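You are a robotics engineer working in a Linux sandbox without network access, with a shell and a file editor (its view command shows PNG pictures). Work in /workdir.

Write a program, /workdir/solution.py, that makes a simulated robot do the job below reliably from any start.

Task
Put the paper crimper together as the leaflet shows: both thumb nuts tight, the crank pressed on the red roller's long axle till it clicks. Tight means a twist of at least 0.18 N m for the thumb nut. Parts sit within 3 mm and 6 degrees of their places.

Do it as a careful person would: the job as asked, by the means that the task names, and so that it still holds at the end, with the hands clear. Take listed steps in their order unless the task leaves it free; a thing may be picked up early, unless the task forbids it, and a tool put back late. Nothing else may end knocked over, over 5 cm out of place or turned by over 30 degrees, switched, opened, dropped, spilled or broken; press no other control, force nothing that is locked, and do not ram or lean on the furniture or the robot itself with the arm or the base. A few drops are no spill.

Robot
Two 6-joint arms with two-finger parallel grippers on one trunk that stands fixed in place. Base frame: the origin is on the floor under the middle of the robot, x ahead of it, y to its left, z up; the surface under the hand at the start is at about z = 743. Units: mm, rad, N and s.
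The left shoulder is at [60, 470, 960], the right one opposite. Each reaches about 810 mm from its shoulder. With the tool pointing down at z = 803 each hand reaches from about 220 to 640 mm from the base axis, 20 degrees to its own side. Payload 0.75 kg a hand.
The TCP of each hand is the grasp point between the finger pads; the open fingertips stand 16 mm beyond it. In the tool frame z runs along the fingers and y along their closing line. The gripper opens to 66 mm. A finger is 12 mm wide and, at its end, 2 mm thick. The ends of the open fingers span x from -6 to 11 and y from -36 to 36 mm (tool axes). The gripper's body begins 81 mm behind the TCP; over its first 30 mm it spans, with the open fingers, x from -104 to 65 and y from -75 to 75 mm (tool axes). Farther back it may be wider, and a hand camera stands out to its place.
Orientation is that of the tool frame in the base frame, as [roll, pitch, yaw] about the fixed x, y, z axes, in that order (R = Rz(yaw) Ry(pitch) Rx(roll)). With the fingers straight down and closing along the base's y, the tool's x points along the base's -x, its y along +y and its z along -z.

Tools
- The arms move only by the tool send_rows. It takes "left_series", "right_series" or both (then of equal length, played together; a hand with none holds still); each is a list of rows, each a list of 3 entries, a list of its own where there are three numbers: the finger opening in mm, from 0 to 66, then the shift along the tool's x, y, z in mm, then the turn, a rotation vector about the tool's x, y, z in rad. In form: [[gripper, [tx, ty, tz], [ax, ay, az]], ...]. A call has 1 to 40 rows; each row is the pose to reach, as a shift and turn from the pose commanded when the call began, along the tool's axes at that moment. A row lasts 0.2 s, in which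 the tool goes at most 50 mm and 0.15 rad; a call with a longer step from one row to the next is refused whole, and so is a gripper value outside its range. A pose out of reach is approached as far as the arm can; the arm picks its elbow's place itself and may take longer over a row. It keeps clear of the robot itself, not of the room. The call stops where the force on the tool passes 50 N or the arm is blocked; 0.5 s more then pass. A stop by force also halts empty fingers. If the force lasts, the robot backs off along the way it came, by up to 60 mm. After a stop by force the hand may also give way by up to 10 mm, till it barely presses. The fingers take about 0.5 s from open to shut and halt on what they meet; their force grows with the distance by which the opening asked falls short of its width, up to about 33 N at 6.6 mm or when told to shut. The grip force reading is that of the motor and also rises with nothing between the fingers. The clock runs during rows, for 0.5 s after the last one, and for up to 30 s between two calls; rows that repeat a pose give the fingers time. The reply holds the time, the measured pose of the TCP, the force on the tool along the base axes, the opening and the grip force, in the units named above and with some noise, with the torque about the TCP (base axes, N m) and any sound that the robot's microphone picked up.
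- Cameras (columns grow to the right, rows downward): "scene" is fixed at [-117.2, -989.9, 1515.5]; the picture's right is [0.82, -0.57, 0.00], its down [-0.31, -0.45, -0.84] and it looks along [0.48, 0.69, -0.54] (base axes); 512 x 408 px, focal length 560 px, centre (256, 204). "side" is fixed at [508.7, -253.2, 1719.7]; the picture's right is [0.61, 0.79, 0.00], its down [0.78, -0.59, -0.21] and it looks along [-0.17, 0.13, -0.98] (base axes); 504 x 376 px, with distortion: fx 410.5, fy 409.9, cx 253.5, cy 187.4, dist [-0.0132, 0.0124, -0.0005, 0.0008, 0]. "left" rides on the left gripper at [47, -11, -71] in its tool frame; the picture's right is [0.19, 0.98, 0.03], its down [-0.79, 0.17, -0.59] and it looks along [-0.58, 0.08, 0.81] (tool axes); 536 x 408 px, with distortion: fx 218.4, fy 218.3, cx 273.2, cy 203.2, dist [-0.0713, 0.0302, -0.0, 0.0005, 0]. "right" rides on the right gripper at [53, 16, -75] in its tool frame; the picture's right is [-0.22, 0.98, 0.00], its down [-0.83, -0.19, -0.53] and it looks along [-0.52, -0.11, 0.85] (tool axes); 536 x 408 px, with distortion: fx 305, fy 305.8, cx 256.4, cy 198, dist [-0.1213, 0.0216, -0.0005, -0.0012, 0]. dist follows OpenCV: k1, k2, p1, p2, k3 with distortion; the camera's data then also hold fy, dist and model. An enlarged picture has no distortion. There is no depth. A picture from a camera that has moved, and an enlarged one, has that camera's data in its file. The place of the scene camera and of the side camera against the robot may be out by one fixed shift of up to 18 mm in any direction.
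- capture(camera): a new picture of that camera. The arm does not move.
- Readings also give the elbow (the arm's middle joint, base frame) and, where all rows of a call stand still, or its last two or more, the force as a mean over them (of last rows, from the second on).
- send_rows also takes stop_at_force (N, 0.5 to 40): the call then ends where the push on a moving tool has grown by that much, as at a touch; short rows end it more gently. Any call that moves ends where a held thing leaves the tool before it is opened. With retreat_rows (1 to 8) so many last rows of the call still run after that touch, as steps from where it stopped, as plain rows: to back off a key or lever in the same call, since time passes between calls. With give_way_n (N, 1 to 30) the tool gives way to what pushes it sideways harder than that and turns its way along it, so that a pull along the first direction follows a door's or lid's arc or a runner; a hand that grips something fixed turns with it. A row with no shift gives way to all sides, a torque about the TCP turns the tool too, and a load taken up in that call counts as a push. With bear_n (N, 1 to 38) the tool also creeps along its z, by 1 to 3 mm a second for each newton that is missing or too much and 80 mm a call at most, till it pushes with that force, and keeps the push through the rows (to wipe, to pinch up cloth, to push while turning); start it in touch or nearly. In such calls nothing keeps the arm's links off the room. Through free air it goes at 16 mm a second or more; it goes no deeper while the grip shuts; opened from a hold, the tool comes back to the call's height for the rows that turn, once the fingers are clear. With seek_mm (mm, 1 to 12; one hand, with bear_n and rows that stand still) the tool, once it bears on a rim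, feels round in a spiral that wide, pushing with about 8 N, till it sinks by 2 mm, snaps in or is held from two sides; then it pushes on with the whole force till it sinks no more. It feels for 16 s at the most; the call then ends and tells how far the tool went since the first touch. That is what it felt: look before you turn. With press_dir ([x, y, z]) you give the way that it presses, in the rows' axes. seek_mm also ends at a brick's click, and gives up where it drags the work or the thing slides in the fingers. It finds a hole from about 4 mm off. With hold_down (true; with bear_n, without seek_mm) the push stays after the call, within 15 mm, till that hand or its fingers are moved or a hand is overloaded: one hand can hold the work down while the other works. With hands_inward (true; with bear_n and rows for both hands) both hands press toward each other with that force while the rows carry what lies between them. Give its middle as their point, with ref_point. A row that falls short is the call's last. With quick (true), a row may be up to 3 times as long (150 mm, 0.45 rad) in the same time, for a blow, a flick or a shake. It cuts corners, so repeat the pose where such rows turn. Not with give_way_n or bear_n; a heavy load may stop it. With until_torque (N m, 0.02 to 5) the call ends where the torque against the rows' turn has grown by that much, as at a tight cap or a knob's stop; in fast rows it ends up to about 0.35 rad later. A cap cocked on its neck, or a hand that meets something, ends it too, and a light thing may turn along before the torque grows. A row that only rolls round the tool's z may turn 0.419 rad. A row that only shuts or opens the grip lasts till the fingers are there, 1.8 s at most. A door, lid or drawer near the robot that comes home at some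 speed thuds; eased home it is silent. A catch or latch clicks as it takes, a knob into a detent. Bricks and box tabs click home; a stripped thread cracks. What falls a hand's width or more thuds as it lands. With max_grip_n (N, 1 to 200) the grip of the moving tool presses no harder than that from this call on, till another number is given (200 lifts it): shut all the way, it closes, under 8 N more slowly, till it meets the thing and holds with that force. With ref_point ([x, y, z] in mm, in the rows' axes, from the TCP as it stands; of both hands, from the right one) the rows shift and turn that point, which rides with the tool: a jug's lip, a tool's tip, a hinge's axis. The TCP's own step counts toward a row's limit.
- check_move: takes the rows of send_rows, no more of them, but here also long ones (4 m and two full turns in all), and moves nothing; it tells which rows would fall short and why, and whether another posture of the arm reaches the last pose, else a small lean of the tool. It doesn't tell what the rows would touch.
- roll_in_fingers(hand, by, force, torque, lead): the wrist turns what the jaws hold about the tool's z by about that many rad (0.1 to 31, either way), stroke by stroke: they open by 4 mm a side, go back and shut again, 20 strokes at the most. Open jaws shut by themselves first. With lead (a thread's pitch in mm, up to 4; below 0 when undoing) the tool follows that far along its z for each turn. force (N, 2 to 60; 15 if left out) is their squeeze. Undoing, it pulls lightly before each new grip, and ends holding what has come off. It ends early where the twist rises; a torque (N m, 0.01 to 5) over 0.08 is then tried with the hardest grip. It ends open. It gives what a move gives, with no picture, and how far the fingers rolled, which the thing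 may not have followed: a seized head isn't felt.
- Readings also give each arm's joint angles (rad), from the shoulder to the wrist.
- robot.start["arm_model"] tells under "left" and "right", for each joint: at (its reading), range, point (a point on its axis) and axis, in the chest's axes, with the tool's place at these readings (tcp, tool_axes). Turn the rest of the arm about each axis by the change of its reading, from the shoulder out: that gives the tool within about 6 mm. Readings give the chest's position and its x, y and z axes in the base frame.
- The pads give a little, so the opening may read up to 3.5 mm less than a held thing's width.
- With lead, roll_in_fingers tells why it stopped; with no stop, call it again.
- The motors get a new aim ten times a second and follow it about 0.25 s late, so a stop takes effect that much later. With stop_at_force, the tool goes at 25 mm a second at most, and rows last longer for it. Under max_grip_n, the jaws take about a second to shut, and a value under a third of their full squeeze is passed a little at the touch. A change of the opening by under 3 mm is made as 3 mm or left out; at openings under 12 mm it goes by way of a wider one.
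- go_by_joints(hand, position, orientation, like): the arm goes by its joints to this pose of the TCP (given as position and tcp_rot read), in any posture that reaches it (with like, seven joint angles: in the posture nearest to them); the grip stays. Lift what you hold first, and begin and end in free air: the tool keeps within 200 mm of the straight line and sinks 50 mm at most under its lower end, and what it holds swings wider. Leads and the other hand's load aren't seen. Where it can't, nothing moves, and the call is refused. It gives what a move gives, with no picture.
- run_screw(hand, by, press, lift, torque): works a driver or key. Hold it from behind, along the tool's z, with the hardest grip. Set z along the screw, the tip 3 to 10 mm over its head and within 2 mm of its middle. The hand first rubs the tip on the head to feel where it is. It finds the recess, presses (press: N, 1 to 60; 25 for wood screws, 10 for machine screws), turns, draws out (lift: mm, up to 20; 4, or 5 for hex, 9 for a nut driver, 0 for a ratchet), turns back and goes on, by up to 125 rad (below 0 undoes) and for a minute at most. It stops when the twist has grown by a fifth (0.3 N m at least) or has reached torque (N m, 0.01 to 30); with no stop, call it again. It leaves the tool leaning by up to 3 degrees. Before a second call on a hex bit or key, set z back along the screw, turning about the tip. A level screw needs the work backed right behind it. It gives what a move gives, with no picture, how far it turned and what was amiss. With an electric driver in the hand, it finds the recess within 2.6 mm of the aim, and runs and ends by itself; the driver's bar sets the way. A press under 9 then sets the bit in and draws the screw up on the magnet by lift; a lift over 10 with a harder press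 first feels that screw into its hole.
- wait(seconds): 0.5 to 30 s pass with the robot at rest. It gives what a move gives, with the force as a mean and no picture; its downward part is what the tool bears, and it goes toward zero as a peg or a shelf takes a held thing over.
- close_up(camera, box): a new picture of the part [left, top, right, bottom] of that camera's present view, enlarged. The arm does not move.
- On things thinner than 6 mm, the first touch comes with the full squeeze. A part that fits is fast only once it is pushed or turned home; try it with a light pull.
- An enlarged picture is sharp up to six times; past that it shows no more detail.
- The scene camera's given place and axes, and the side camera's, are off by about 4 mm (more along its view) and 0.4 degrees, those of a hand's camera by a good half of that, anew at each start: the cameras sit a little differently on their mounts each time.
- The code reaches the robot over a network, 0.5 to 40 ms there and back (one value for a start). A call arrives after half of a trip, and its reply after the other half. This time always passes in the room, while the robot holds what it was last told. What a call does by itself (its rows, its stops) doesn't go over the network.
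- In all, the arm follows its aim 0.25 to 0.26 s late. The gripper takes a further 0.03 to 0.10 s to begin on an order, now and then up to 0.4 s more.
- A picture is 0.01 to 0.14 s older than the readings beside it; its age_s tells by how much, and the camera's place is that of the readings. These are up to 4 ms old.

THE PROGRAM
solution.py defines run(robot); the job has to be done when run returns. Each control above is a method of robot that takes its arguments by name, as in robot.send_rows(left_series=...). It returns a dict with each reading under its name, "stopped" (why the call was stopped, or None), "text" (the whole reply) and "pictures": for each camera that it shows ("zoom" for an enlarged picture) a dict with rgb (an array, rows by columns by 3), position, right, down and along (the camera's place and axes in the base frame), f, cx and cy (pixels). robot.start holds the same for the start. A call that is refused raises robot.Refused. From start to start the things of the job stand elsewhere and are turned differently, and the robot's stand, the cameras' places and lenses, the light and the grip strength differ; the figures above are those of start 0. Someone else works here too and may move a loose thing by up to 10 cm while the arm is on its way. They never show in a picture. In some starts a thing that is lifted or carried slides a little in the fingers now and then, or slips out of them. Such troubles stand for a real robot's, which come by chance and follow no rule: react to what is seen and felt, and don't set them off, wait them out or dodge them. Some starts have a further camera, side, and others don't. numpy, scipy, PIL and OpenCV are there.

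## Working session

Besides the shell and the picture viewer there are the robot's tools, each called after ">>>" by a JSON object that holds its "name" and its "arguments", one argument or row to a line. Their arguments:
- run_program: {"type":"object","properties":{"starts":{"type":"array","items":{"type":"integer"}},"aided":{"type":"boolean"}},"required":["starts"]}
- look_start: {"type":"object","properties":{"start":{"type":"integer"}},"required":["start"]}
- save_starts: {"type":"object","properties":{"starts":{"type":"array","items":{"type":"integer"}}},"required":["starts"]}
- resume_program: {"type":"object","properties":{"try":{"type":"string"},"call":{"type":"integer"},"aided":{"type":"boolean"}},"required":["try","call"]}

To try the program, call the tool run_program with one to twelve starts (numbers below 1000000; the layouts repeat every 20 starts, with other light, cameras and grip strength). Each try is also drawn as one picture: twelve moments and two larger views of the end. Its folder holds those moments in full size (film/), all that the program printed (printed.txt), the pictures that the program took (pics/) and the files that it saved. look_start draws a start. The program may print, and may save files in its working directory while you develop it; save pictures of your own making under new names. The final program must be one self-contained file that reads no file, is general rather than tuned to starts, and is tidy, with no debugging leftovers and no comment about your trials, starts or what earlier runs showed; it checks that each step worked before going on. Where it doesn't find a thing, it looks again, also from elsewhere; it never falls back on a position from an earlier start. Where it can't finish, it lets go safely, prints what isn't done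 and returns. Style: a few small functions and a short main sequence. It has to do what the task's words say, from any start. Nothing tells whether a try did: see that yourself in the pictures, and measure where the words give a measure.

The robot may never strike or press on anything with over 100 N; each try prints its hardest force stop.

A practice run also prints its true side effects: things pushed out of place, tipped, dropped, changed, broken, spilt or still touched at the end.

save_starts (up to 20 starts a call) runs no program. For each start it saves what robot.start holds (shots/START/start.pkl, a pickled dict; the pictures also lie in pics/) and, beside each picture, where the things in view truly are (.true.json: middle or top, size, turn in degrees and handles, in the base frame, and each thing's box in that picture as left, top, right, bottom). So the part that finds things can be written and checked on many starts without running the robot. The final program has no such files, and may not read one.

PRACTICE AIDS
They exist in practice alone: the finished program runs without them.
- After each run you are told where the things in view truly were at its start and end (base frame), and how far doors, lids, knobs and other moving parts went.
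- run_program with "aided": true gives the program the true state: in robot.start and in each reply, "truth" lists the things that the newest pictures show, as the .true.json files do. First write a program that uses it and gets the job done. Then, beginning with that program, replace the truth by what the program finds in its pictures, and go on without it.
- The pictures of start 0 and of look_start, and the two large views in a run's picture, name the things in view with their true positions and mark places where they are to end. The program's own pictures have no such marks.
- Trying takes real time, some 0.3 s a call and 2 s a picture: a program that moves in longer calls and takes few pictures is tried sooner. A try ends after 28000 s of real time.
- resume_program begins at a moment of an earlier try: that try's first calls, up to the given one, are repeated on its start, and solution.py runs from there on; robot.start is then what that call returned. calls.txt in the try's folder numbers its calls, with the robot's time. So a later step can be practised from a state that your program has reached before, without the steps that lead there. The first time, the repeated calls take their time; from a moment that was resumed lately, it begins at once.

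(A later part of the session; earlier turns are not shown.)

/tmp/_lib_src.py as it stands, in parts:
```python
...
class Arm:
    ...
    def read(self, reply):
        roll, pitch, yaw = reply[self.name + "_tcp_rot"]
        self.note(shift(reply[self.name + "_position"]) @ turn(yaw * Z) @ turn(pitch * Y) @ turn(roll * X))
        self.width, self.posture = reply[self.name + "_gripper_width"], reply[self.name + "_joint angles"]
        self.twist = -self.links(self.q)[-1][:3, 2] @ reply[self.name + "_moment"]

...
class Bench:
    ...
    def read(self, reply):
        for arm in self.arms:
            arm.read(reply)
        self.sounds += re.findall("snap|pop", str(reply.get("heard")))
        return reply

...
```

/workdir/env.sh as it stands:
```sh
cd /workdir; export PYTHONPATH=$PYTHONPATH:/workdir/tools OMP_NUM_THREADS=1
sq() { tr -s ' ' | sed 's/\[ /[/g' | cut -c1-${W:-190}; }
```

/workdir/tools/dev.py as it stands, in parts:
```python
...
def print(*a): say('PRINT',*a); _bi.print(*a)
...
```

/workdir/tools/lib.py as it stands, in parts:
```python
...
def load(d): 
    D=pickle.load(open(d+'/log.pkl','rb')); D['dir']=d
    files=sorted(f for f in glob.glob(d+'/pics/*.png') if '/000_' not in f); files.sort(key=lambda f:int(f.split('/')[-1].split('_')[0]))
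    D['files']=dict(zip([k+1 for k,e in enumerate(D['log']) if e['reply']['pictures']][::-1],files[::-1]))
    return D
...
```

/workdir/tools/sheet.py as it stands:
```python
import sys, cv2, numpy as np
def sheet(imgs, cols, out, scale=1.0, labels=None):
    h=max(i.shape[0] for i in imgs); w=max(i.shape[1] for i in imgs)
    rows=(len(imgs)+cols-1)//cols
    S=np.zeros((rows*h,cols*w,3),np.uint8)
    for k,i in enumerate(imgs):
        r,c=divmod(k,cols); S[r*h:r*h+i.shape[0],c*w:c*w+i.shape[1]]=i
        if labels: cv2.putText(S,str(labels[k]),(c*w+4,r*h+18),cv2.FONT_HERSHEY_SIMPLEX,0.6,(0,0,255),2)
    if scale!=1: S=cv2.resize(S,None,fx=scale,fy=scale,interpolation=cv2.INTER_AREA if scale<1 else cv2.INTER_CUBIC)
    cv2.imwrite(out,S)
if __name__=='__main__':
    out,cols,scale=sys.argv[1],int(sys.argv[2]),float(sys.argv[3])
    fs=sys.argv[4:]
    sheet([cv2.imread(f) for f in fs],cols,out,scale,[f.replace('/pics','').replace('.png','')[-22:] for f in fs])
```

```bash
. /workdir/env.sh; cd /workdir; cat > exp/t38.py <<'E'
import sys,glob,re; sys.path+=['/workdir/tools']
from lib import *
name=sys.argv[1]
for d in [d for r in sys.argv[2:] for d in sorted(glob.glob(f'/workdir/runs/{int(r):03d}_start*'))]:
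    L=open(d+'/log.txt').read().split('\n'); D=None
    for i,l in enumerate(L):
        if 'PLAN '+name in l:
            D=D or pickle.load(open(d+'/log.pkl','rb'))
            j=next(j for j in range(i+1,len(L)) if 'grip' in L[j] or 'PRINT' in L[j])
            c=int(re.match(r'\[(\d+)',L[j]).group(1))
            ms=[e['move'] for e in D['log'][c-4:c] if 'move' in e]
            if 'grip' in L[j]: ms=ms[:-1]
            if not ms or name not in ms[-1]['parts']: print(d[-8:],L[j]); continue
            m=ms[-1]; T=m['parts'][name][0]; G=inv(T)@m['tool']; up=np.sign(T[2,2])
            print(d[-8:],'up',up,'tcp',G[:3,3].round(1),'z',G[:3,2].round(2),'x',G[:3,0].round(1),sum('glide' in x for x in L[i:j]),L[j-1].split('glide')[-1][:22],L[j][:50])
E
python exp/t38.py crank 29 27 28
```

```text
start180 up 1.0 tcp [-6.4  1.3 11.4] z [ 0.34 -0.   -0.94] x [-0.9 -0.  -0.3] 4  [ 0.7  1.1 -0.2 -0.   [682]   grip 16.4
start180 up 1.0 tcp [ 1.8 -0.8 10.5] z [-0.34  0.   -0.94] x [-0.9 -0.   0.3] 4  [-0.2 -0.8  0.5  0.3  [705]   grip 15.6
start180 up 1.0 tcp [ 2.7  0.1 12. ] z [-0.34 -0.   -0.94] x [-0.9 -0.   0.3] 9  [ 0.7 -0.3  2.1 -0.2  [783] PRINT Trouble: the fingers don't get round t
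start180 up 1.0 tcp [ 2.  -3.1 11. ] z [-0.34  0.24 -0.91] x [-0.9 -0.1  0.3] 4  [-0.3 -0.5 -0.8 -0.2  [808]   grip 15.6
start180 up 1.0 tcp [ 3.   0.1 11.4] z [-0.34  0.   -0.94] x [-0.9 -0.   0.3] 9  [ 0.7 -0.8  1.4 -0.1  [931]   grip 16.4
start182 up 1.0 tcp [ 0.1  1.6 12.4] z [-0.34 -0.24 -0.91] x [-0.9  0.1  0.3] 9  [-0.4 -2.   0.8 -0.1  [666]   grip 15.3
start184 up 1.0 tcp [ 2.9 -2.7 12.5] z [-0.34  0.24 -0.91] x [-0.9 -0.1  0.3] 4  [ 0.3 -0.9  0.6 -0.2  [984]   grip 15.3
start185 up 1.0 tcp [-12.8   0.6   8.4] z [ 0.5   0.   -0.87] x [ 0.9 -0.   0.5] 4  [-0.6  0.6 -0.3  0.2  [764]   grip 15.8
start185 up 1.0 tcp [ 2.   0.6 10.1] z [-0.35  0.   -0.94] x [-0.9 -0.   0.3] 5  [ 0.6  0.   0.2  0.3  [789]   grip 15.8
start187 up 1.0 tcp [-2.1 -0.1 12. ] z [-0.5  -0.   -0.87] x [ 0.9  0.  -0.5] 4  [ 1.2 -0.8  0.8 -0.   [636]   grip 15.8
start188 up 1.0 tcp [ 3.   0.2 12.7] z [-0.34 -0.   -0.94] x [-0.9 -0.   0.3] 9  [ 1.   0.6  2.8 -0.1  [709] PRINT Trouble: the fingers don't get round t
start188 up 1.0 tcp [-5.  -0.1 11.4] z [ 0.34  0.   -0.94] x [-0.9  0.  -0.3] 4  [ 0.9  0.3 -0.2  0.   [737]   grip 16.6
start188 up 1.0 tcp [ 2.3  0.4 10.7] z [-0.34 -0.   -0.94] x [-0.9  0.   0.3] 4  [ 0.1  0.5  0.8 -0.   [760]   grip 16.6
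start189 up 1.0 tcp [ 1.9  0.  10.3] z [-0.34  0.   -0.94] x [-0.9 -0.   0.3] 4  [-0.1  0.1  0.4  0.1  [700]   grip 16.2
start190 up 1.0 tcp [-3.6 -0.3 15.9] z [-0.51 -0.   -0.86] x [ 0.9  0.  -0.5] 9  [ 2.2 -1.8  4.7 -0.5  [817] PRINT Trouble: the fingers don't get round t
start190 up 1.0 tcp [-0.9 -0.1 11.5] z [-0.5  -0.01 -0.86] x [ 0.9  0.  -0.5] 5  [ 0.2 -0.   0.3 -0.1  [843]   grip 16.2
start190 up 1.0 tcp [-2.8 -0.4 14.4] z [-0.51 -0.   -0.86] x [ 0.9  0.  -0.5] 9  [ 1.3 -1.7  3.1 -0.7  [916] PRINT Trouble: the fingers don't get round t
start190 up 1.0 tcp [-5.9 -2.2 21.9] z [-0.52 -0.01 -0.85] x [ 0.9  0.  -0.5] 9  [ 4.  -3.9 10.7 -1.1  [946] PRINT Trouble: the fingers don't get round t
start190 up 1.0 tcp [-5.9 -2.3 21.8] z [-0.52 -0.01 -0.85] x [ 0.9  0.  -0.5] 9  [ 4.1 -4.  10.6 -1.2  [978] PRINT Trouble: the fingers don't get round t
start190 up 1.0 tcp [-1.3  0.5 11.4] z [-0.5  -0.   -0.86] x [ 0.9  0.  -0.5] 5  [-0.2 -0.7  0.1 -0.3  [1005]   grip 16.2
start196 up 1.0 tcp [1.6 0.6 9.8] z [-0.35  0.   -0.94] x [-0.9  0.   0.3] 5  [ 0.5  0.6 -0.1  0.3  [927]   grip 15.6
start171 up 1.0 tcp [1.7 0.6 9.2] z [-0.34 -0.   -0.94] x [-0.9  0.   0.3] 4  [-0.6  0.1 -0.7 -0.1  [15]   grip 16.2
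start171 up 1.0 tcp [ 1.4 -0.7  9. ] z [-0.35 -0.   -0.94] x [-0.9  0.   0.3] 4  [-0.9  0.2 -1.   0.2  [82]   grip 16.2
start163 up 1.0 tcp [ 1.5 -0.3 10.3] z [-0.34  0.   -0.94] x [-0.9 -0.   0.3] 4  [ 0.5 -0.3  0.3  0.1  [13]   grip 15.8
```

```bash
. /workdir/env.sh; cd /workdir; W=150 tools/lg 29 190 800 1010 | grep -v "examine\|anchor" | cut -c1-150 | head -120; python - <<'E'
import pickle,numpy as np
D=pickle.load(open('/workdir/runs/029_start190/log.pkl','rb'))
for i in list(range(936,947)):
    m=D['log'][i-1].get('move')
    if m: print(i,m['arm'],m['q'].round(3),(m['aims'][-1]-m['q']).round(3))
E
```

```text
[802] saw crank met 0.64 shown 1.00 chi 1 off [-0. 0.8 0.6 -0.1 0.6 -0.]
[803] saw crank met 0.61 shown 1.00 chi 0 off [0. 0. -0. -0.1 0.3 -0.]
[805] saw crank met 0.67 shown 1.00 chi 3 off [-0.2 1. 1.7 0.6 1. -0.6]
[805] PLAN crank left [655.6 154.7 751.] up [-0. -0. 1.] w 17.3 lean [-20.5 19.9] [28.5 -12.8] seat [368. -156.]
[807] saw crank met 0.64 shown 1.00 chi 1 off [0.1 -0.3 -0.2 0.2 0.6 0.5]
[808] glide [-1.7 0.7 -0.3 0.1 0.3 -0.2] [-10. 5. 2.]
[809] saw crank met 0.61 shown 1.00 chi 2 off [-0.4 0.3 -0.3 0.2 0.7 0.4]
[810] glide [-1.6 0. -0.7 0.2 0.4 -0.4] [-9. 4. 2.]
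[811] glide [2.5 -2.8 6.7 -0.5 -0.5 0.3] [-11. 5. 6.]
[812] glide [1.9 -1.7 6.5 -0.4 -1. -0.] [-8. 3. 9.]
[813] glide [2.6 -2. 5.1 -0.6 -0.6 0.5] [-10. 4. 8.]
[814] glide [2.6 -2.1 4.8 -0.6 -0.6 0.1] [0. -1. 9.]
[815] glide [2.3 -1.9 4.8 -0.6 -0.4 0.1] [7. -4. 10.]
[816] glide [2.4 -1.9 4.7 -0.6 -0.4 0.1] [5. -2. 10.]
[817] glide [2.2 -1.8 4.7 -0.5 -0.5 0.4] [8. -4. 9.]
[817] PRINT Trouble: the fingers don't get round the crank
[820] glide [-4.7 6.3 -18.7 1.1 1.5 -0.7] [12. -5. -3.]
[826] saw frame met 0.80 shown 0.47 chi 1 off [0.7 -0.3 -0.1 0.1 -0.2 -0.2]
[827] rate frame [78 20]
[831] MISSED False crank by left ['0.10/1.00', '0.12/1.00', '0.25/1.00']
[832] saw crank met 0.61 shown 1.00 chi 0 off [0. -0. -0.2 0.3 -1.2 0.]
[834] saw crank met 0.57 shown 1.00 chi 1 off [0.7 -0.5 1. -0. 0.6 0.2]
[834] PLAN crank left [642.4 165.2 751.1] up [-0. 0. 1.] w 17.3 lean [-20.4 19.9] [28.5 -12.8] seat [368. -156.]
[836] saw crank met 0.64 shown 1.00 chi 0 off [-0. -0.1 0. 0.1 0.4 0.2]
[837] glide [-2.3 -0.2 0.2 0.1 0.3 0.3] [-10. 5. 2.]
[838] saw crank met 0.62 shown 1.00 chi 1 off [-0.3 -0.1 -0.4 0.1 0.7 0.3]
[839] glide [0.4 0.6 -1. 0. 0.1 -0.3] [-10. 5. 2.]
[840] glide [1.2 1.4 0.3 -0.1 0. -0.2] [-10. 4. 2.]
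[841] glide [2.1 0.1 3.6 -0.5 -0.2 0.4] [-9. 5. 5.]
[842] glide [0.2 -0. 0.3 -0.1 -0.3 0.4] [7. -3. 6.]
[843] grip 16.2
[844] glide [-0.7 0.1 -7.9 0.4 0.5 -0.3] [1. -0. -6.]
[846] saw crank met 0.64 shown 0.84 chi 11 off [2.3 -0. -1.1 0.4 1.4 -0.1]
[847] saw frame met 0.69 shown 0.16 chi 1 off [0.9 -0.2 0. -0. 0. 0.1]
[849] saw frame met 0.74 shown 0.51 chi 1 off [0.2 -0.2 -0.5 -0.1 0.1 0.]
[850] glide [-0.4 1.3 2.2 -0.1 -0.4 -0.2] [-5. 9. 2.]
[851] glide [1. 0.7 1.7 -0.1 0.1 0.2] [-5. 10. 2.]
[852] saw crank met 0.81 shown 0.63 chi 10 off [-0.4 0.8 2.4 -1.8 -0.3 -1.3]
[856] saw frame met 0.87 shown 0.17 chi 1 off [0.5 0.3 0.3 -0.1 -0. -0.]
[857] glide [2. -0.2 -0.7 -0.2 0.4 -0.2] [1. 1. 2.]
[858] glide [0.3 1.6 3.4 0.5 -0.1 0.1] [-1. -2. 14.]
[859] press [-0.1 -0.2 -0.1 0.1 -0.2 -0.1] [7. -2. 26.]
[860] saw frame met 0.67 shown 0.25 chi 1 off [-0.7 -0.7 1.9 -0.2 1.3 0.1]
[861] saw crank met 0.63 shown 0.84 chi 3 off [0.3 -0.1 0. -0.1 0.2 0.7]
[862] glide [0.2 0.7 -0.2 0.1 0.3 -0.1] [-1. 1. 2.]
[863] glide [-0.1 0.1 0.3 -0. 0.3 0.3] [-4. 10. 2.]
[864] glide [-0.7 -0. 1. 0. -0.5 -0.3] [-6. 11. 1.]
[865] glide [-2.2 0. -0.3 -0.1 -0.4 -0.2] [-6. 12. 1.]
[866] press [0. 0. 0. 0. 0. 0.] [9. -3. 26.]
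[867] TEXT left hand out of reach, approached as far as the arm can: row 2 (row 2: joint 2 at its end (1 is at the shoulder); short by 0.0 mm and 0.0 
[870] saw frame met 0.70 shown 0.28 chi 1 off [-0.3 0.6 0.2 -0.2 0.3 0.1]
[871] MISSED False crank by left ['0.13/0.77', '0.13/0.84', '0.21/0.85']
[871] PRINT Trouble: the crank isn't where it was
[873] grip 15.1
[874] glide [-1.8 -0.7 -3.3 0.4 -0.2 -0.4] [5. -10. -4.]
[876] grip 0.0
[877] glide [-1.2 -1.3 0.2 0. 0.2 0.] [0. 0. -5.]
[883] saw frame met 0.78 shown 0.54 chi 7 off [0.9 0.1 -0.8 0.1 -1. 0.2]
[884] rate frame [84 29]
[888] MISSED False crank by left ['0.11/0.90', '0.14/0.92', '0.10/0.78']
[889] glide [0.8 -3.8 3.6 -1. -0.1 0.6] [-2. 2. 5.]
[890] glide [-0.3 -1.3 0.9 -0.2 -0.4 -0.3] [-2. 1. 8.]
[891] glide [0.7 -2.9 2.9 -0.6 -0.4 -0.1] [-4. 4. 8.]
[893] glide [-0.7 1. -5.4 0.6 0.3 -0.1] [6. -8. -4.]
[894] glide [0.2 1.7 -8.5 0.6 0.3 -0.3] [7. -8. -6.]
[895] glide [-0. 0.9 -3.6 0.5 0.3 0.] [6. -7. -4.]
[899] saw crank met 0.71 shown 1.00 chi 9 off [7.3 4.1 0.7 -0.2 0.5 -4.9]
[900] saw crank met 0.68 shown 1.00 chi 0 off [-0. 0. 0.8 -0.5 0.2 -0.]
[902] saw crank met 0.64 shown 1.00 chi 0 off [-0.5 0.3 0. 0.1 0.5 -0.2]
[902] PLAN crank left [432.4 -36.8 751.1] up [-0. -0. 1.] w 17.3 lean [-12.2 25.8] [28.5 -12.8] seat [368. -156.]
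[906] saw crank met 0.62 shown 1.00 chi 1 off [0. -0.3 -0.6 0.1 0.2 0.]
[907] glide [-0.7 0.2 -4. -0. 0.4 0.2] [-4. 4. 2.]
[908] saw crank met 0.59 shown 1.00 chi 1 off [-0.4 0.2 -0.2 0.2 0.5 0.]
[909] glide [-0.7 -0.2 -0.6 0.1 0. 0.1] [-6. 6. 3.]
[910] glide [0.1 -1.9 3.2 -0.5 -0.2 -0.3] [-4. 4. 3.]
[911] glide [0.5 -1.5 4.3 -0.5 -0.1 -0.1] [-5. 6. 6.]
[912] glide [0.6 -1.4 4.2 -0.5 -0.2 0.] [-5. 4. 9.]
[913] glide [1.1 -2.1 3.5 -0.2 -0.1 0.2] [-5. 6. 8.]
[914] glide [1.4 -2.3 3.3 -0.4 -0.4 0.3] [1. -2. 11.]
[915] glide [1.5 -2.2 3.1 -0.7 -0.1 0.3] [2. -5. 9.]
[916] glide [1.3 -1.7 3.1 -0.7 -0.1 0.5] [2. -4. 10.]
[916] PRINT Trouble: the fingers don't get round the crank
[919] glide [0.5 5.7 -14.1 1.6 0.3 -0.6] [6. -7. -6.]
[925] saw frame met 0.78 shown 0.48 chi 23 off [1.1 0.2 -1.4 0.3 -1.2 -0.1]
[926] rate frame [85 27]
[929] saw crank met 0.73 shown 1.00 chi 1 off [10.1 1.8 1.4 -0.2 0.5 -3.3]
[930] saw crank met 0.69 shown 1.00 chi 0 off [-0. -0. 2.5 -0.5 0.8 -0.]
[932] saw crank met 0.67 shown 1.00 chi 1 off [-0.4 -0.5 -0.6 -0.4 0.9 -0.6]
[932] PLAN crank left [426.2 -28.4 751.1] up [-0. -0. 1.] w 17.3 lean [-10.8 26.4] [28.5 -12.8] seat [369. -157.]
[936] saw crank met 0.64 shown 1.00 chi 1 off [-0.1 -0.6 -0.2 0.1 0.5 0.2]
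[937] glide [-1.4 2.2 -3.5 0.4 0.2 -0.1] [-5. 7. 2.]
[938] saw crank met 0.62 shown 1.00 chi 2 off [-0.1 0.3 -0.4 0.1 0.6 0.2]
[939] glide [-0.4 0.4 -0.8 -0.1 0.2 0.1] [-5. 5. 4.]
[940] glide [2.6 -2.2 6.5 -0.6 -0.4 0.3] [-7. 7. 9.]
[941] glide [4.4 -4.9 10.7 -0.9 -0.7 0.3] [-5. 8. 13.]
[942] glide [4.6 -4.9 10.6 -1.7 -0.6 0.9] [2. -2. 16.]
[943] glide [4.3 -4.7 10.7 -1.6 -0.5 0.6] [1. -2. 15.]
[944] glide [4.2 -4.2 10.7 -1.6 -0.8 1.] [6. -7. 16.]
[945] glide [4.1 -4.5 10.8 -1.3 -0.9 0.1] [0. 0. 17.]
[946] glide [4. -3.9 10.7 -1.1 -0.6 0.4] [5. -6. 20.]
[946] PRINT Trouble: the fingers don't get round the crank
[949] glide [-8.9 12.4 -29.9 3.4 2. -1.3] [5. -7. -5.]
[955] saw frame met 0.81 shown 0.39 chi 7 off [0.5 0.8 0.1 0.4 -0.3 -0.2]
[956] rate frame [0 37]
[958] saw frame met 0.77 shown 0.54 chi 2 off [0.2 -0.4 -0.1 -0.1 -0. 0.3]
[959] rate frame [84 9]
[961] MISSED False crank by right ['0.10/1.00', '0.10/1.00', '0.13/1.00']
[962] saw crank met 0.65 shown 1.00 chi 0 off [0. -0. -0.1 -0.4 -1. -0.]
[964] saw crank met 0.64 shown 1.00 chi 0 off [-0.2 -0.1 0.1 -0.2 0.5 -0.2]
[964] PLAN crank left [410.3 -9.4 751.2] up [-0. -0. 1.] w 17.3 lean [-10.4 26.6] [28.5 -12.8] seat [368. -157.]
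[968] saw crank met 0.65 shown 0.94 chi 1 off [-0.3 0.1 -0.5 0. 0.2 -0.1]
[969] glide [-2.6 3.6 -6.9 0.9 0.3 -0.3] [-4. 6. 3.]
[970] saw crank met 0.61 shown 0.95 chi 0 off [-0.2 -0.1 -0.2 0.1 0.6 0.2]
[971] glide [0.7 -0.1 -1.5 -0. 0.3 0.3] [-4. 7. 4.]
[972] glide [3. -2.1 6.3 -0.6 -0.6 0.2] [-5. 7. 12.]
[973] glide [4. -3.9 10.5 -1.3 -0.6 0.3] [-5. 8. 17.]
[974] glide [4.1 -3.9 10.5 -1.4 -0.5 0.8] [1. 1. 17.]
[975] glide [4.1 -4.1 10.6 -1.2 -0.5 0.5] [-2. 4. 18.]
[976] glide [4. -4.2 10.6 -1.1 -0.7 0.2] [-2. 4. 21.]
[977] glide [4. -4. 10.5 -1.1 -0.5 0.8] [2. -1. 24.]
937 left [-0.878  1.003  1.157 -0.31   0.548  0.547] [-0.002 -0.003 -0.016 -0.008 -0.006  0.007]
939 left [-0.882  1.052  1.107 -0.317  0.541  0.546] [-0.003 -0.003 -0.016  0.002 -0.004 -0.006]
940 left [-0.885  1.073  1.068 -0.306  0.542  0.53 ] [-0.003  0.005 -0.009  0.002  0.002  0.003]
941 left [-0.887  1.089  1.04  -0.298  0.546  0.522] [-0.002  0.009  0.005 -0.005 -0.003  0.018]
942 left [-0.886  1.086  1.052 -0.318  0.529  0.528] [-0.001  0.016  0.013  0.007  0.008  0.016]
943 left [-0.885  1.086  1.051 -0.32   0.533  0.536] [-0.005  0.021  0.016  0.02   0.016  0.01 ]
944 left [-0.887  1.082  1.058 -0.311  0.523  0.522] [-0.004  0.028  0.01   0.016  0.029  0.016]
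945 left [-0.886  1.085  1.05  -0.311  0.535  0.538] [-0.004  0.031  0.006  0.019  0.025  0.011]
946 left [-0.886  1.085  1.049 -0.307  0.54   0.528] [-0.005  0.036  0.022  0.017  0.023  0.013]
```

```bash
. /workdir/env.sh; cd /workdir; ls runs/029_start190/pics | wc -l; ls runs/029_start190/pics | tail -5; cat tools/show.py; cat exp/res.py exp/two.py; cat tools/build.py
```

```text
634
993_zoom.png
997_zoom.json
997_zoom.png
999_zoom.json
999_zoom.png
import sys; sys.path+=['/workdir/tools']
from lib import *
SH={'frame':FRAME,'red':RED_ROLLER,'yellow':YELLOW_ROLLER,'block':BLOCK,'bridge':BRIDGE,'nut':NUT,'crank':CRANK}
def shape_of(n): return next((v.shape for k,v in SH.items() if k in n),None)
if __name__=='__main__':
    ims=[];lab=[];cols=3;sc=1;raw=False
    raw='raw' in sys.argv
    for a in sys.argv[1:]:
        if a=='raw': continue
        if a[0]=='c': cols=int(a[1:]); sc=min(1,3/cols); continue
        r,s,cs=a.split(':'); D=load(f'/workdir/runs/{int(r):03d}_start{s}')
        for c in map(int,cs.split(',')):
            F=[f for f in D['fits'] if f['call']==c and shape_of(f['name'])]; it=[]
            if F and not raw:
                f=max(F,key=lambda f:f['met']+f['used']); it=[(shape_of(f['name']),f['pose']),(shape_of(f['name']),f['expected'])][:1 if f['used'] else 2]
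            ims.append(draw(View(picture(D,c)),it)); lab.append(f"{s}:{c} "+(f"{f['met']:.2f}" if it else ''))
    sheet(ims,min(cols,len(ims)),'/workdir/view/a.png',sc,lab)
_G['tries']=4
def run(robot):
    bench,_=restore(robot)
    to_do=[p for p in [bench.red, bench.yellow, *bench.blocks, bench.bridge, *bench.nuts, bench.crank] if p.bearer is not bench.frame]
    for _ in range(_G.get('steps',1)):
        persist(bench, fit_next, to_do); to_do.pop(0)
        if not to_do: break
    park(bench,*bench.arms)
_G['steps']=2
import sys,glob
src='\n\n'.join(open(f).read() for f in sorted(glob.glob('/workdir/src/[a-z]_*.py')))
if len(sys.argv)>1:
    src+=open('/workdir/tools/dev.py').read()
    for f in sys.argv[1:]:
        if f.endswith('.pkl'):
            import base64,zlib; src+='\n_SNAP=%r\n'%base64.b64encode(open(f,'rb').read())
        elif f!='dev': src+='\n'+open(f).read()
    src+='\nrun=_wrap(run)\n'
compile(src,'solution.py','exec')
open('/workdir/solution.py','w').write(src)
print(len(src.split('\n')),'lines')
```

```bash
. /workdir/env.sh; cd /workdir; python tools/show.py 29:190:938,970,846,852 c2
```

```text
(no output)
```

View /workdir/view/a.png

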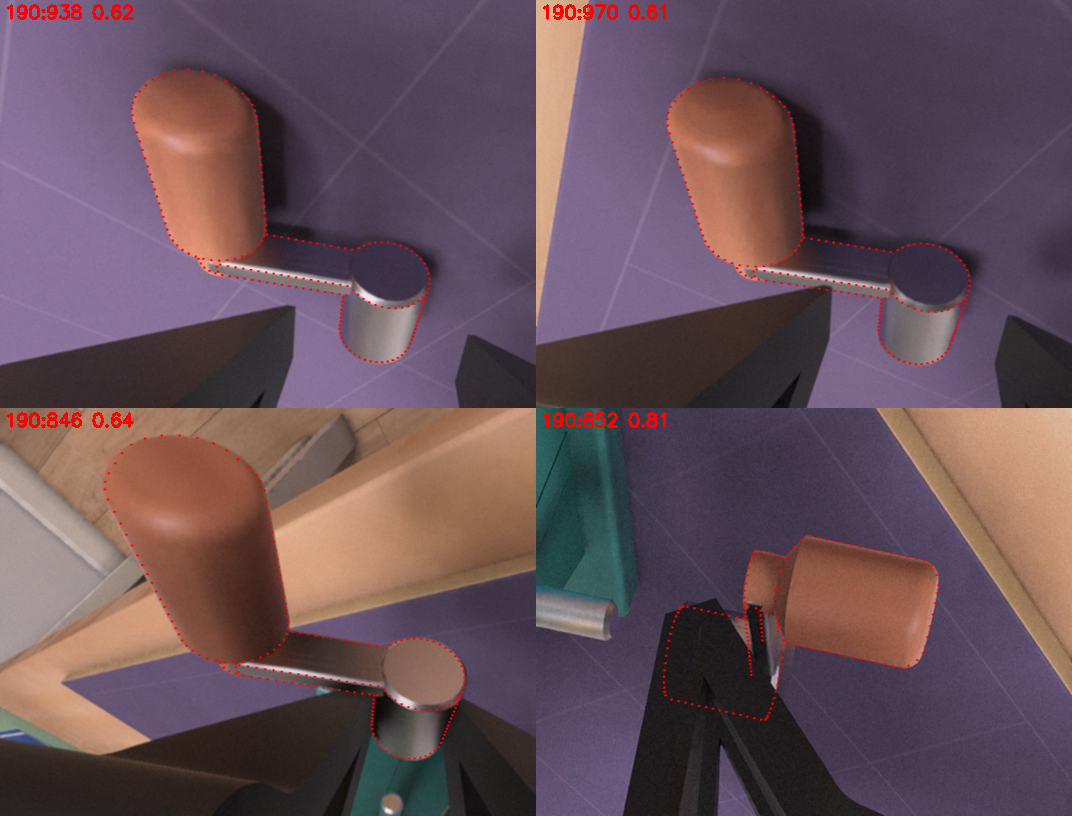

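```bash
. /workdir/env.sh; cd /workdir; W=230 tools/lg 29 180 695 960 | grep -v "examine\|anchor\|rate" | sed 's/ met / /; s/ shown / /; s/the left tool went since the first touch//' | awk '!/saw frame/ || NR%1==0' | head -150
```

```text
[695] saw crank 0.69 1.00 chi 0 off [0. 0. 0.5 0. 1.6 0.]
[697] saw crank 0.68 1.00 chi 1 off [-0.1 -0.5 -0.5 0.1 -0.2 0.6]
[697] PLAN crank left [439. 174.7 760.6] up [0. 0. 1.] w 17.3 lean [19.5 -0.1] [19.5 -0.] seat [334. -26.]
[699] saw crank 0.58 0.88 chi 2 off [-0.5 0. -0.6 -1. -0.8 -0.2]
[700] glide [0.3 -0.5 -0.9 -0.2 0.2 0.1] [2. -0. 2.]
[701] saw crank 0.52 0.54 chi 1 off [-0.3 -1.4 4.4 0.5 -1.5 -0.7]
[702] glide [0.8 -0.2 -0.9 -0.1 0.1 0.2] [10. -6. -4.]
[703] glide [-0.4 0.8 -0.3 0. -0.1 -0.2] [-1. 1. 1.]
[704] glide [-0.2 -0.8 0.5 0.3 -0.1 0.1] [1. 0. 2.]
[705] grip 15.6
[706] glide [0.4 0.3 -0.5 0.1 0. 0.3] [-0. -0. -4.]
[708] saw crank 0.77 0.17 chi 8 off [1.9 0.8 -4.1 -1.9 -3.1 3.3]
[709] saw frame 0.78 0.18 chi 1 off [-0.8 0.1 -0.1 0.1 0.5 -0.1]
[711] saw frame 0.82 0.31 chi 2 off [-0. 0.1 -0. -0.3 -0. -0.]
[712] glide [-0.3 0.5 0.8 0.3 0.1 0.1] [-3. 5. 1.]
[713] glide [0.5 0.7 -0.4 0. -0. -0.1] [-3. 6. 2.]
[714] saw crank 0.70 0.85 chi 1 off [-2.3 3. -3. -0.8 3. 2.4]
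[718] saw frame 0.87 0.25 chi 1 off [-0.4 0.2 0.2 0.1 0.3 -0.1]
[719] glide [0.3 0.4 -1.7 -0.4 0.3 -0.] [1. 1. 4.]
[720] glide [0.6 0.6 4.2 0.3 0.4 -0.1] [-2. -2. 15.]
[721] press [0. 0.2 -0.2 0. -0.1 -0.2] [4. -2. 32.]
[722] saw frame 0.75 0.28 chi 6 off [-0.2 -0.5 0.5 0.3 0.4 0.]
[723] saw crank 0.74 0.17 chi 20 off [3.9 -2.1 -3.7 -0.3 -1.9 1.1]
[724] glide [-0.4 0.4 -0.7 -0.2 -0.1 -0.3] [-4. 6. 1.]
[725] glide [-0.6 -0.4 -0.3 0.1 0.1 -0.2] [-4. 7. -1.]
[726] glide [-0.5 -0.4 0.4 0. -0.1 0.] [-4. 7. 1.]
[727] glide [-0.4 0.4 0.1 -0. -0.1 0.2] [-5. 7. 2.]
[728] press [0. 0. 0. 0. 0. 0.] [4. -2. 30.]
[729] TEXT : [0.3, -2.9, 3.2]
[732] MISSED None frame by left ['0.00/0.00', '0.00/0.00']
[733] MISSED None crank by left ['0.00/0.00', '0.00/0.00']
[734] press [0. 0.3 -0.3 -0. -0.1 -0.1] [5. -5. 30.]
[735] press [-0.2 -0.2 0.2 -0.1 -0.3 -0.3] [-3. 19. -5.]
[736] MISSED None frame by left ['0.00/0.00', '0.00/0.00']
[737] MISSED None crank by left ['0.00/0.00', '0.00/0.00']
[738] press [0. 0.1 0.1 -0. -0. 0.] [4. -10. 31.]
[739] press [0.2 -0.4 0.3 -0. -0.4 -0.7] [3. 16. -4.]
[740] MISSED None frame by left ['0.00/0.00', '0.00/0.00']
[741] MISSED None crank by left ['0.00/0.00', '0.00/0.00']
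[742] press [-0. -0.1 0. 0. 0. 0.] [2. -12. 31.]
[742] PRINT Trouble: the crank has missed the axle
[744] grip 12.1
[745] glide [0.7 -1.1 1.4 -0.4 -0.4 0.1] [4. -6. -4.]
[747] grip 0.0
[748] glide [-0.4 -0.3 -0.6 0. 0.2 -0.1] [-0. 0. -5.]
[754] saw frame 0.72 0.64 chi 0 off [-0. -1.5 -0.5 -0. -0. -1.2]
[759] saw crank 0.78 0.14 chi 1 off [-1.5 -0.8 -2. 0.1 3.7 -2.9]
[760] glide [-0.4 -0.3 -1.7 0.1 0.3 -0.1] [8. -6. -3.]
[761] glide [-0.4 0.3 0.8 0.1 0.2 -0.2] [0. -0. 6.]
[762] glide [-0.4 0.3 4.7 0.1 0.2 -0.1] [-3. 3. 12.]
[764] glide [0.1 1.1 -0.9 0.2 -0.2 -0.1] [1. -0. -4.]
[765] glide [-1.2 1.5 -1.3 0.2 -0.1 -0.] [1. -1. -4.]
[766] glide [-0.8 0.9 -0.7 0.1 -0.1 -0.2] [1. -0. -4.]
[768] saw crank 0.68 1.00 chi 1 off [0.6 0.4 0.1 -0.3 0.7 -1.]
[769] saw crank 0.69 1.00 chi 0 off [-0. 0. 1.6 -0.7 1.5 0.]
[771] saw crank 0.71 1.00 chi 1 off [0.6 1.4 -1.3 -0. -0.8 -0.1]
[771] PLAN crank left [425.6 188.1 760.8] up [0. -0. 1.] w 17.3 lean [16.7 -10.] [19.5 -0.] seat [338. -27.]
[773] saw crank 0.56 0.89 chi 17 off [1.2 -0.2 -2.4 -0.5 0.4 1.3]
[774] glide [1. -0.6 -0.3 0.2 -0.3 0.3] [2. -0. 2.]
[775] saw crank 0.51 0.56 chi 3 off [-0.4 0.2 0. -0.2 -0. -0.5]
[776] glide [0. -0.5 -0.4 -0.2 -0. -0.1] [0. -1. 3.]
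[777] glide [0.3 0.1 0.1 0.2 -0.2 -0.1] [1. -2. 2.]
[778] glide [1. -1. 2.1 -0.1 -0.2 -0.] [1. -0. 6.]
[779] glide [0.9 -0.9 2.1 -0.1 -0.2 -0.] [-0. 1. 7.]
[780] glide [0.9 -0.8 1.8 -0.1 -0.2 -0.] [6. -3. 11.]
[781] glide [0.9 -0.8 1.8 -0.1 -0.2 -0.] [6. -3. 10.]
[782] glide [0.8 -0.7 1.8 -0.2 -0.3 -0.1] [2. -1. 11.]
[783] glide [0.7 -0.3 2.1 -0.2 -0.1 0.1] [-4. 3. 8.]
[783] PRINT Trouble: the fingers don't get round the crank
[786] glide [-2.8 0.8 -6. 0.6 0.6 -0.1] [-1. -0. -2.]
[792] saw frame 0.78 0.59 chi 2 off [-0.9 -0.2 -0.5 -0. 0.2 0.1]
[797] saw crank 0.71 1.00 chi 0 off [-0.8 2.7 0.8 -0.2 0.4 -0.8]
[798] saw crank 0.71 1.00 chi 0 off [-0. 0. 0.7 -0.2 0.9 -0.]
[800] saw crank 0.70 1.00 chi 3 off [0.6 -1.5 -1.4 -0.4 0.3 0.6]
[800] PLAN crank left [426.6 189.8 760.6] up [-0. -0. 1.] w 17.3 lean [9.8 -21.8] [19.5 0.] seat [338. -27.]
[802] saw crank 0.60 0.90 chi 8 off [0.2 0.2 -1.3 -0.1 0.8 0.9]
[803] glide [-0.1 0.3 -0.8 0.1 0.2 0.1] [10. -8. -3.]
[804] saw crank 0.60 0.64 chi 6 off [-0.6 -0.3 0.5 0.3 -0.2 -0.7]
[805] glide [-0.2 0. -1.4 -0. 0.1 0.4] [10. -7. -4.]
[806] glide [0.8 -0.9 1.3 -0. -0. 0.1] [8. -7. -3.]
[807] glide [-0.3 -0.5 -0.8 -0.2 -0.1 -0.] [7. -6. 3.]
[808] grip 15.6
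[809] glide [-0.6 0.2 -0.2 -0. 0.3 -0.1] [3. -2. -5.]
[811] saw crank 0.77 0.19 chi 1 off [1. 0.6 -0.8 -1.3 2.1 -0.2]
[812] saw frame 0.78 0.18 chi 3 off [-1.2 0.4 -0. 0.4 0.7 -0.]
[814] saw frame 0.70 0.51 chi 1 off [0.2 0.6 0.5 0. -0.1 0.1]
[815] glide [-0.3 1.7 -0.2 0.4 -0. -0.] [-4. 6. -0.]
[816] glide [0.1 0.9 -0.7 0. -0.1 0.1] [-5. 6. 1.]
[817] saw crank 0.70 0.68 chi 17 off [-0.3 -4.5 -2.1 -5.1 -0.8 0.7]
[821] saw frame 0.87 0.25 chi 1 off [-0.4 0.4 0.1 0. 0.2 0.]
[822] glide [0.3 0.1 -1.4 -0.3 -0.2 -0.4] [1. 0. 3.]
[823] glide [0.3 0.5 4.3 0.3 -0.1 -0.1] [-1. -3. 16.]
[824] press [-0. 0. -0.3 0.2 0.2 -0.1] [4. -3. 30.]
[825] saw frame 0.74 0.27 chi 4 off [-0.7 -0.4 -0.3 0.2 0.3 0.]
[826] saw crank 0.79 0.14 chi 1 off [0.4 0.4 -0.9 -0.8 0.6 -0.4]
[827] glide [-0.2 -0.7 -0.5 -0.2 0.2 0.] [-4. 6. 1.]
[828] glide [0. 0.5 -0.7 -0.2 0.1 0.1] [-5. 6. 1.]
[829] glide [-0.3 -0.1 0.2 -0.1 -0.1 -0.2] [-5. 7. 1.]
[830] glide [-0. -0.1 0.5 -0.1 -0.1 -0.3] [-4. 6. 0.]
[831] press [0. 0. 0. 0. 0. 0.] [4. -3. 30.]
[832] TEXT : [0.2, -1.1, 0.4]
[835] MISSED None frame by left ['0.76/0.06', '0.76/0.06', '0.76/0.06']
[836] MISSED None crank by left ['0.00/0.00', '0.00/0.00']
[837] press [0. 0.3 -0.4 0.1 -0.1 0.1] [2. -8. 29.]
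[838] press [-0.3 -0.1 0.3 -0.1 0. -0.1] [-3. 18. -6.]
[839] MISSED None frame by left ['0.85/0.06', '0.85/0.06', '0.85/0.06']
[840] MISSED None crank by left ['0.00/0.00', '0.00/0.00']
[841] press [-0. 0.1 0. 0. 0. 0.1] [3. -10. 29.]
[842] press [0. 0.1 -0. 0. 0. -0.] [-3. 24. -10.]
[843] MISSED None frame by left ['0.84/0.06', '0.84/0.06', '0.84/0.06']
[844] MISSED None crank by left ['0.00/0.00', '0.00/0.00']
[845] press [-0. 0. 0. 0.1 0.1 0.] [1. -13. 32.]
[846] press [0.2 -0.3 0.1 -0.1 -0.1 -0.1] [1. 22. -8.]
[847] MISSED None frame by left ['0.83/0.06', '0.83/0.06', '0.84/0.06']
[848] MISSED None crank by left ['0.00/0.00', '0.00/0.00']
[849] press [0.1 -0.1 -0. -0. -0. -0.1] [1. -13. 34.]
[850] press [0.2 -0.2 0.1 -0.1 -0.1 -0.1] [-1. 28. -9.]
[851] MISSED None frame by left ['0.80/0.07', '0.80/0.07', '0.80/0.07']
[852] MISSED None crank by left ['0.00/0.00', '0.00/0.00']
[853] press [0. 0. 0. 0. 0. 0.] [2. -14. 34.]
[854] press [0.3 -0.6 0.1 -0.2 -0.2 -0.] [0. 31. -6.]
[855] MISSED None frame by left ['0.79/0.06', '0.79/0.07', '0.79/0.07']
[856] MISSED None crank by left ['0.00/0.00', '0.00/0.00']
[857] press [-0. -0.1 0. 0. 0. 0.] [-0. -14. 33.]
[858] TEXT stopped in row 2 (left hand): the arm was blocked (hand on something outside)*
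[860] PRINT Trouble: the left arm stopped: stopped in row 2 (left hand): the arm was blocked (hand on something outside); the commanded pose is now the measured one
[862] grip 15.2
[863] glide [0.8 -1.4 2. -0.1 -0.3 -0.2] [4. -6. -3.]
[865] grip 0.0
[866] glide [0. -0.7 0.1 0.3 0.1 -0.2] [0. 0. -4.]
[872] saw frame 0.81 0.46 chi 2 off [-2.1 -1.2 -0.7 -0.1 -0.1 -1.1]
[877] saw crank 0.69 0.16 chi 1 off [1.2 0.1 -2.5 -0.2 -4.2 -4.7]
[878] glide [-0. 0.4 -2.1 0.1 0.2 0.] [-4. 5. 1.]
[879] glide [0.6 -0.2 2.5 0.1 -0.7 0.8] [-3. 0. 9.]
[880] glide [0.1 0.8 2.6 0.3 -0.6 1.] [-3. 2. 9.]
[882] glide [1.1 0.3 -0.4 0. -0. -0.1] [1. -0. -4.]
[883] glide [-0. 0.6 -1. 0.3 0. -0.2] [1. -0. -4.]
[884] glide [0. -0.1 -1.3 0.2 0. 0.] [0. -0. -4.]
[884] SLIDE [338. -115.] 88 to [375. -112.] 120 3
[888] MISSED None frame by right ['0.89/0.08', '0.89/0.08', '0.88/0.08']
[889] glide [0.3 -0.5 -1.8 -0.3 0.2 0.1] [1. 0. 4.]
[890] MISSED None frame by right ['0.90/0.05', '0.90/0.05', '0.90/0.05']
[891] glide [-0.4 -1. -1. -0.4 0.3 0.1] [0. 0. 2.]
[892] glide [-0.5 -0.2 -0.9 -0.2 0.3 -0.] [-1. -2. 3.]
[893] glide [-1.7 -1.2 -1.6 -0.3 0.4 -0.1] [-3. -3. 3.]
[894] glide [0.8 1.2 2.8 0.6 -0.5 0.1] [1. 0. -4.]
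[895] glide [-0.5 0.3 -1.3 -0.1 0. 0.] [-5. -3. 0.]
[896] glide [-0.3 0.7 0.9 0.1 -0.1 0.3] [-0. 0. -6.]
[897] grip 35.5
[898] glide [-5.8 0.5 0.4 -0.2 -0.1 0.8] [-14. -10. 11.]
```

```bash
. /workdir/env.sh; cd /workdir; for s in 180 182 184 185 187 188 189 190 196; do echo $s; W=200 tools/lg 29 $s | awk '/SNAP at_crank/{f=1} f' | grep "PLAN\|TEXT\|PRINT\|SLID" | sed 's/the \(left\|right\) tool went since the first touch//; s/up \[[^]]*\]//' | cut -c1-150; done; python tools/show.py 29:180:723,732,835,836,817,821 c3
```

```text
180
[674] PLAN crank left [539.2 76.6 760.5]  w 17.3 lean [-11.7 15.5] [-19.5 -0.] place [438. 175.]
[697] PLAN crank left [439. 174.7 760.6]  w 17.3 lean [19.5 -0.1] [19.5 -0.] seat [334. -26.]
[729] TEXT : [0.3, -2.9, 3.2]
[742] PRINT Trouble: the crank has missed the axle
[771] PLAN crank left [425.6 188.1 760.8]  w 17.3 lean [16.7 -10.] [19.5 -0.] seat [338. -27.]
[783] PRINT Trouble: the fingers don't get round the crank
[800] PLAN crank left [426.6 189.8 760.6]  w 17.3 lean [9.8 -21.8] [19.5 0.] seat [338. -27.]
[832] TEXT : [0.2, -1.1, 0.4]
[858] TEXT stopped in row 2 (left hand): the arm was blocked (hand on something outside)*
[860] PRINT Trouble: the left arm stopped: stopped in row 2 (left hand): the arm was blocked (hand on something outside); the commanded pose is now th
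[884] SLIDE [338. -115.] 88 to [375. -112.] 120 3
[906] SLID [383. -114.] 118
[918] PLAN crank left [385.9 201.1 760.6]  w 17.3 lean [11.8 -15.5] [19.5 -13.9] seat [345. -39.]
[955] TEXT : [13.0, -7.3, 1.4]|heard: snap|stopped in row 2 (left hand): it sank and bears again, or is held from two sides*
182
[653] PLAN crank left [545.5 153.3 754.1]  w 17.6 lean [1.5 23.9] [19.5 -13.9] seat [309. 4.]
[691] TEXT : [3.2, -14.4, 0.2]|heard: snap|stopped in row 2 (left hand): it sank and bears again, or is held from two sides*
184
[976] PLAN crank left [536.7 231.7 750.2]  w 17.2 lean [-4.5 -23.5] [19.5 -13.9] seat [326. 66.]
[1009] TEXT : [5.1, -15.6, -0.3]|heard: snap|stopped in row 2 (left hand): it sank and bears again, or is held from two sides*
185
[756] PLAN crank left [610.1 87.4 755.9]  w 17.0 lean [-28.4 -1.2] [0. 28.5] place [475. 250.]
[780] PLAN crank left [475.2 249.4 756.]  w 17.0 lean [0.1 -19.5] [19.5 -0.] seat [385. 18.]
[814] TEXT : [5.4, -17.0, 1.2]|heard: snap|stopped in row 2 (left hand): it sank and bears again, or is held from two sides*
187
[628] PLAN crank left [550.6 210.7 763.4]  w 17.0 lean [-22.4 17.6] [28.5 -12.8] seat [349. 36.]
[662] TEXT : [0.6, -0.7, 0.3]|heard: snap|stopped in row 2 (left hand): it sank and bears again, or is held from two sides*
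188
[697] PLAN crank left [532.8 240.6 760.4]  w 17.6 lean [18.4 6.4] [19.5 -13.9] seat [322. -28.]
[709] PRINT Trouble: the fingers don't get round the crank
[729] PLAN crank left [533.6 240.8 760.4]  w 17.6 lean [-18.3 -6.8] [-16.9 -9.7] place [512. 350.]
[752] PLAN crank left [512.4 350.3 760.4]  w 17.6 lean [16.8 9.9] [19.5 -13.9] seat [322. -27.]
[784] TEXT : [0.3, -1.3, -0.4]|heard: snap|stopped in row 2 (left hand): it sank and bears again, or is held from two sides*
189
[692] PLAN crank left [450.8 245.5 760.6]  w 17.3 lean [18.4 -6.2] [19.5 -13.9] seat [340. 48.]
[724] TEXT : [0.6, -1.1, 0.2]|heard: snap|stopped in row 2 (left hand): it sank and bears again, or is held from two sides*
190
[805] PLAN crank left [655.6 154.7 751.]  w 17.3 lean [-20.5 19.9] [28.5 -12.8] seat [368. -156.]
[817] PRINT Trouble: the fingers don't get round the crank
[834] PLAN crank left [642.4 165.2 751.1]  w 17.3 lean [-20.4 19.9] [28.5 -12.8] seat [368. -156.]
[867] TEXT left hand out of reach, approached as far as the arm can: row 2 (row 2: joint 2 at its end (1 is at the shoulder); short by 0.0 mm and 0.0 
[871] PRINT Trouble: the crank isn't where it was
[902] PLAN crank left [432.4 -36.8 751.1]  w 17.3 lean [-12.2 25.8] [28.5 -12.8] seat [368. -156.]
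[916] PRINT Trouble: the fingers don't get round the crank
[932] PLAN crank left [426.2 -28.4 751.1]  w 17.3 lean [-10.8 26.4] [28.5 -12.8] seat [369. -157.]
[946] PRINT Trouble: the fingers don't get round the crank
[964] PLAN crank left [410.3 -9.4 751.2]  w 17.3 lean [-10.4 26.6] [28.5 -12.8] seat [368. -157.]
[978] PRINT Trouble: the fingers don't get round the crank
[996] PLAN crank left [399.1 2. 751.2]  w 17.3 lean [-9.7 26.8] [28.5 -12.8] seat [368. -156.]
[1029] TEXT left hand out of reach, approached as far as the arm can: row 2 (row 2: joint 2 at its end (1 is at the shoulder); short by 0.0 mm and 0.0
196
[766] SLIDE [284. -105.] -107 to [275. -100.] -105 1
[781] SLID [283. -104.] -107
[786] SLIDE [283. -105.] -107 to [275. -100.] -105 1
[801] SLID [283. -104.] -107
[806] SLIDE [283. -105.] -107 to [275. -100.] -105 1
[821] SLID [283. -104.] -107
[826] SLIDE [284. -104.] -107 to [275. -100.] -105 1
[841] SLID [283. -104.] -107
[846] SLIDE [283. -105.] -107 to [275. -100.] -105 1
[861] SLID [283. -104.] -107
[869] SLIDE [283. -104.] -107 to [275. -100.] -105 1
[884] SLID [283. -104.] -107
[889] SLIDE [284. -104.] -107 to [275. -100.] -105 1
[905] SLID [283. -104.] -106
[918] PLAN crank right [432.9 -2.7 751.1]  w 16.7 lean [3.7 -19.1] [19.5 13.9] seat [260. -182.]
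[951] TEXT : [4.7, 14.5, 0.6]|stopped in row 2 (right hand): it sank and bears again, or is held from two sides*
[965] TEXT heard: snap
```

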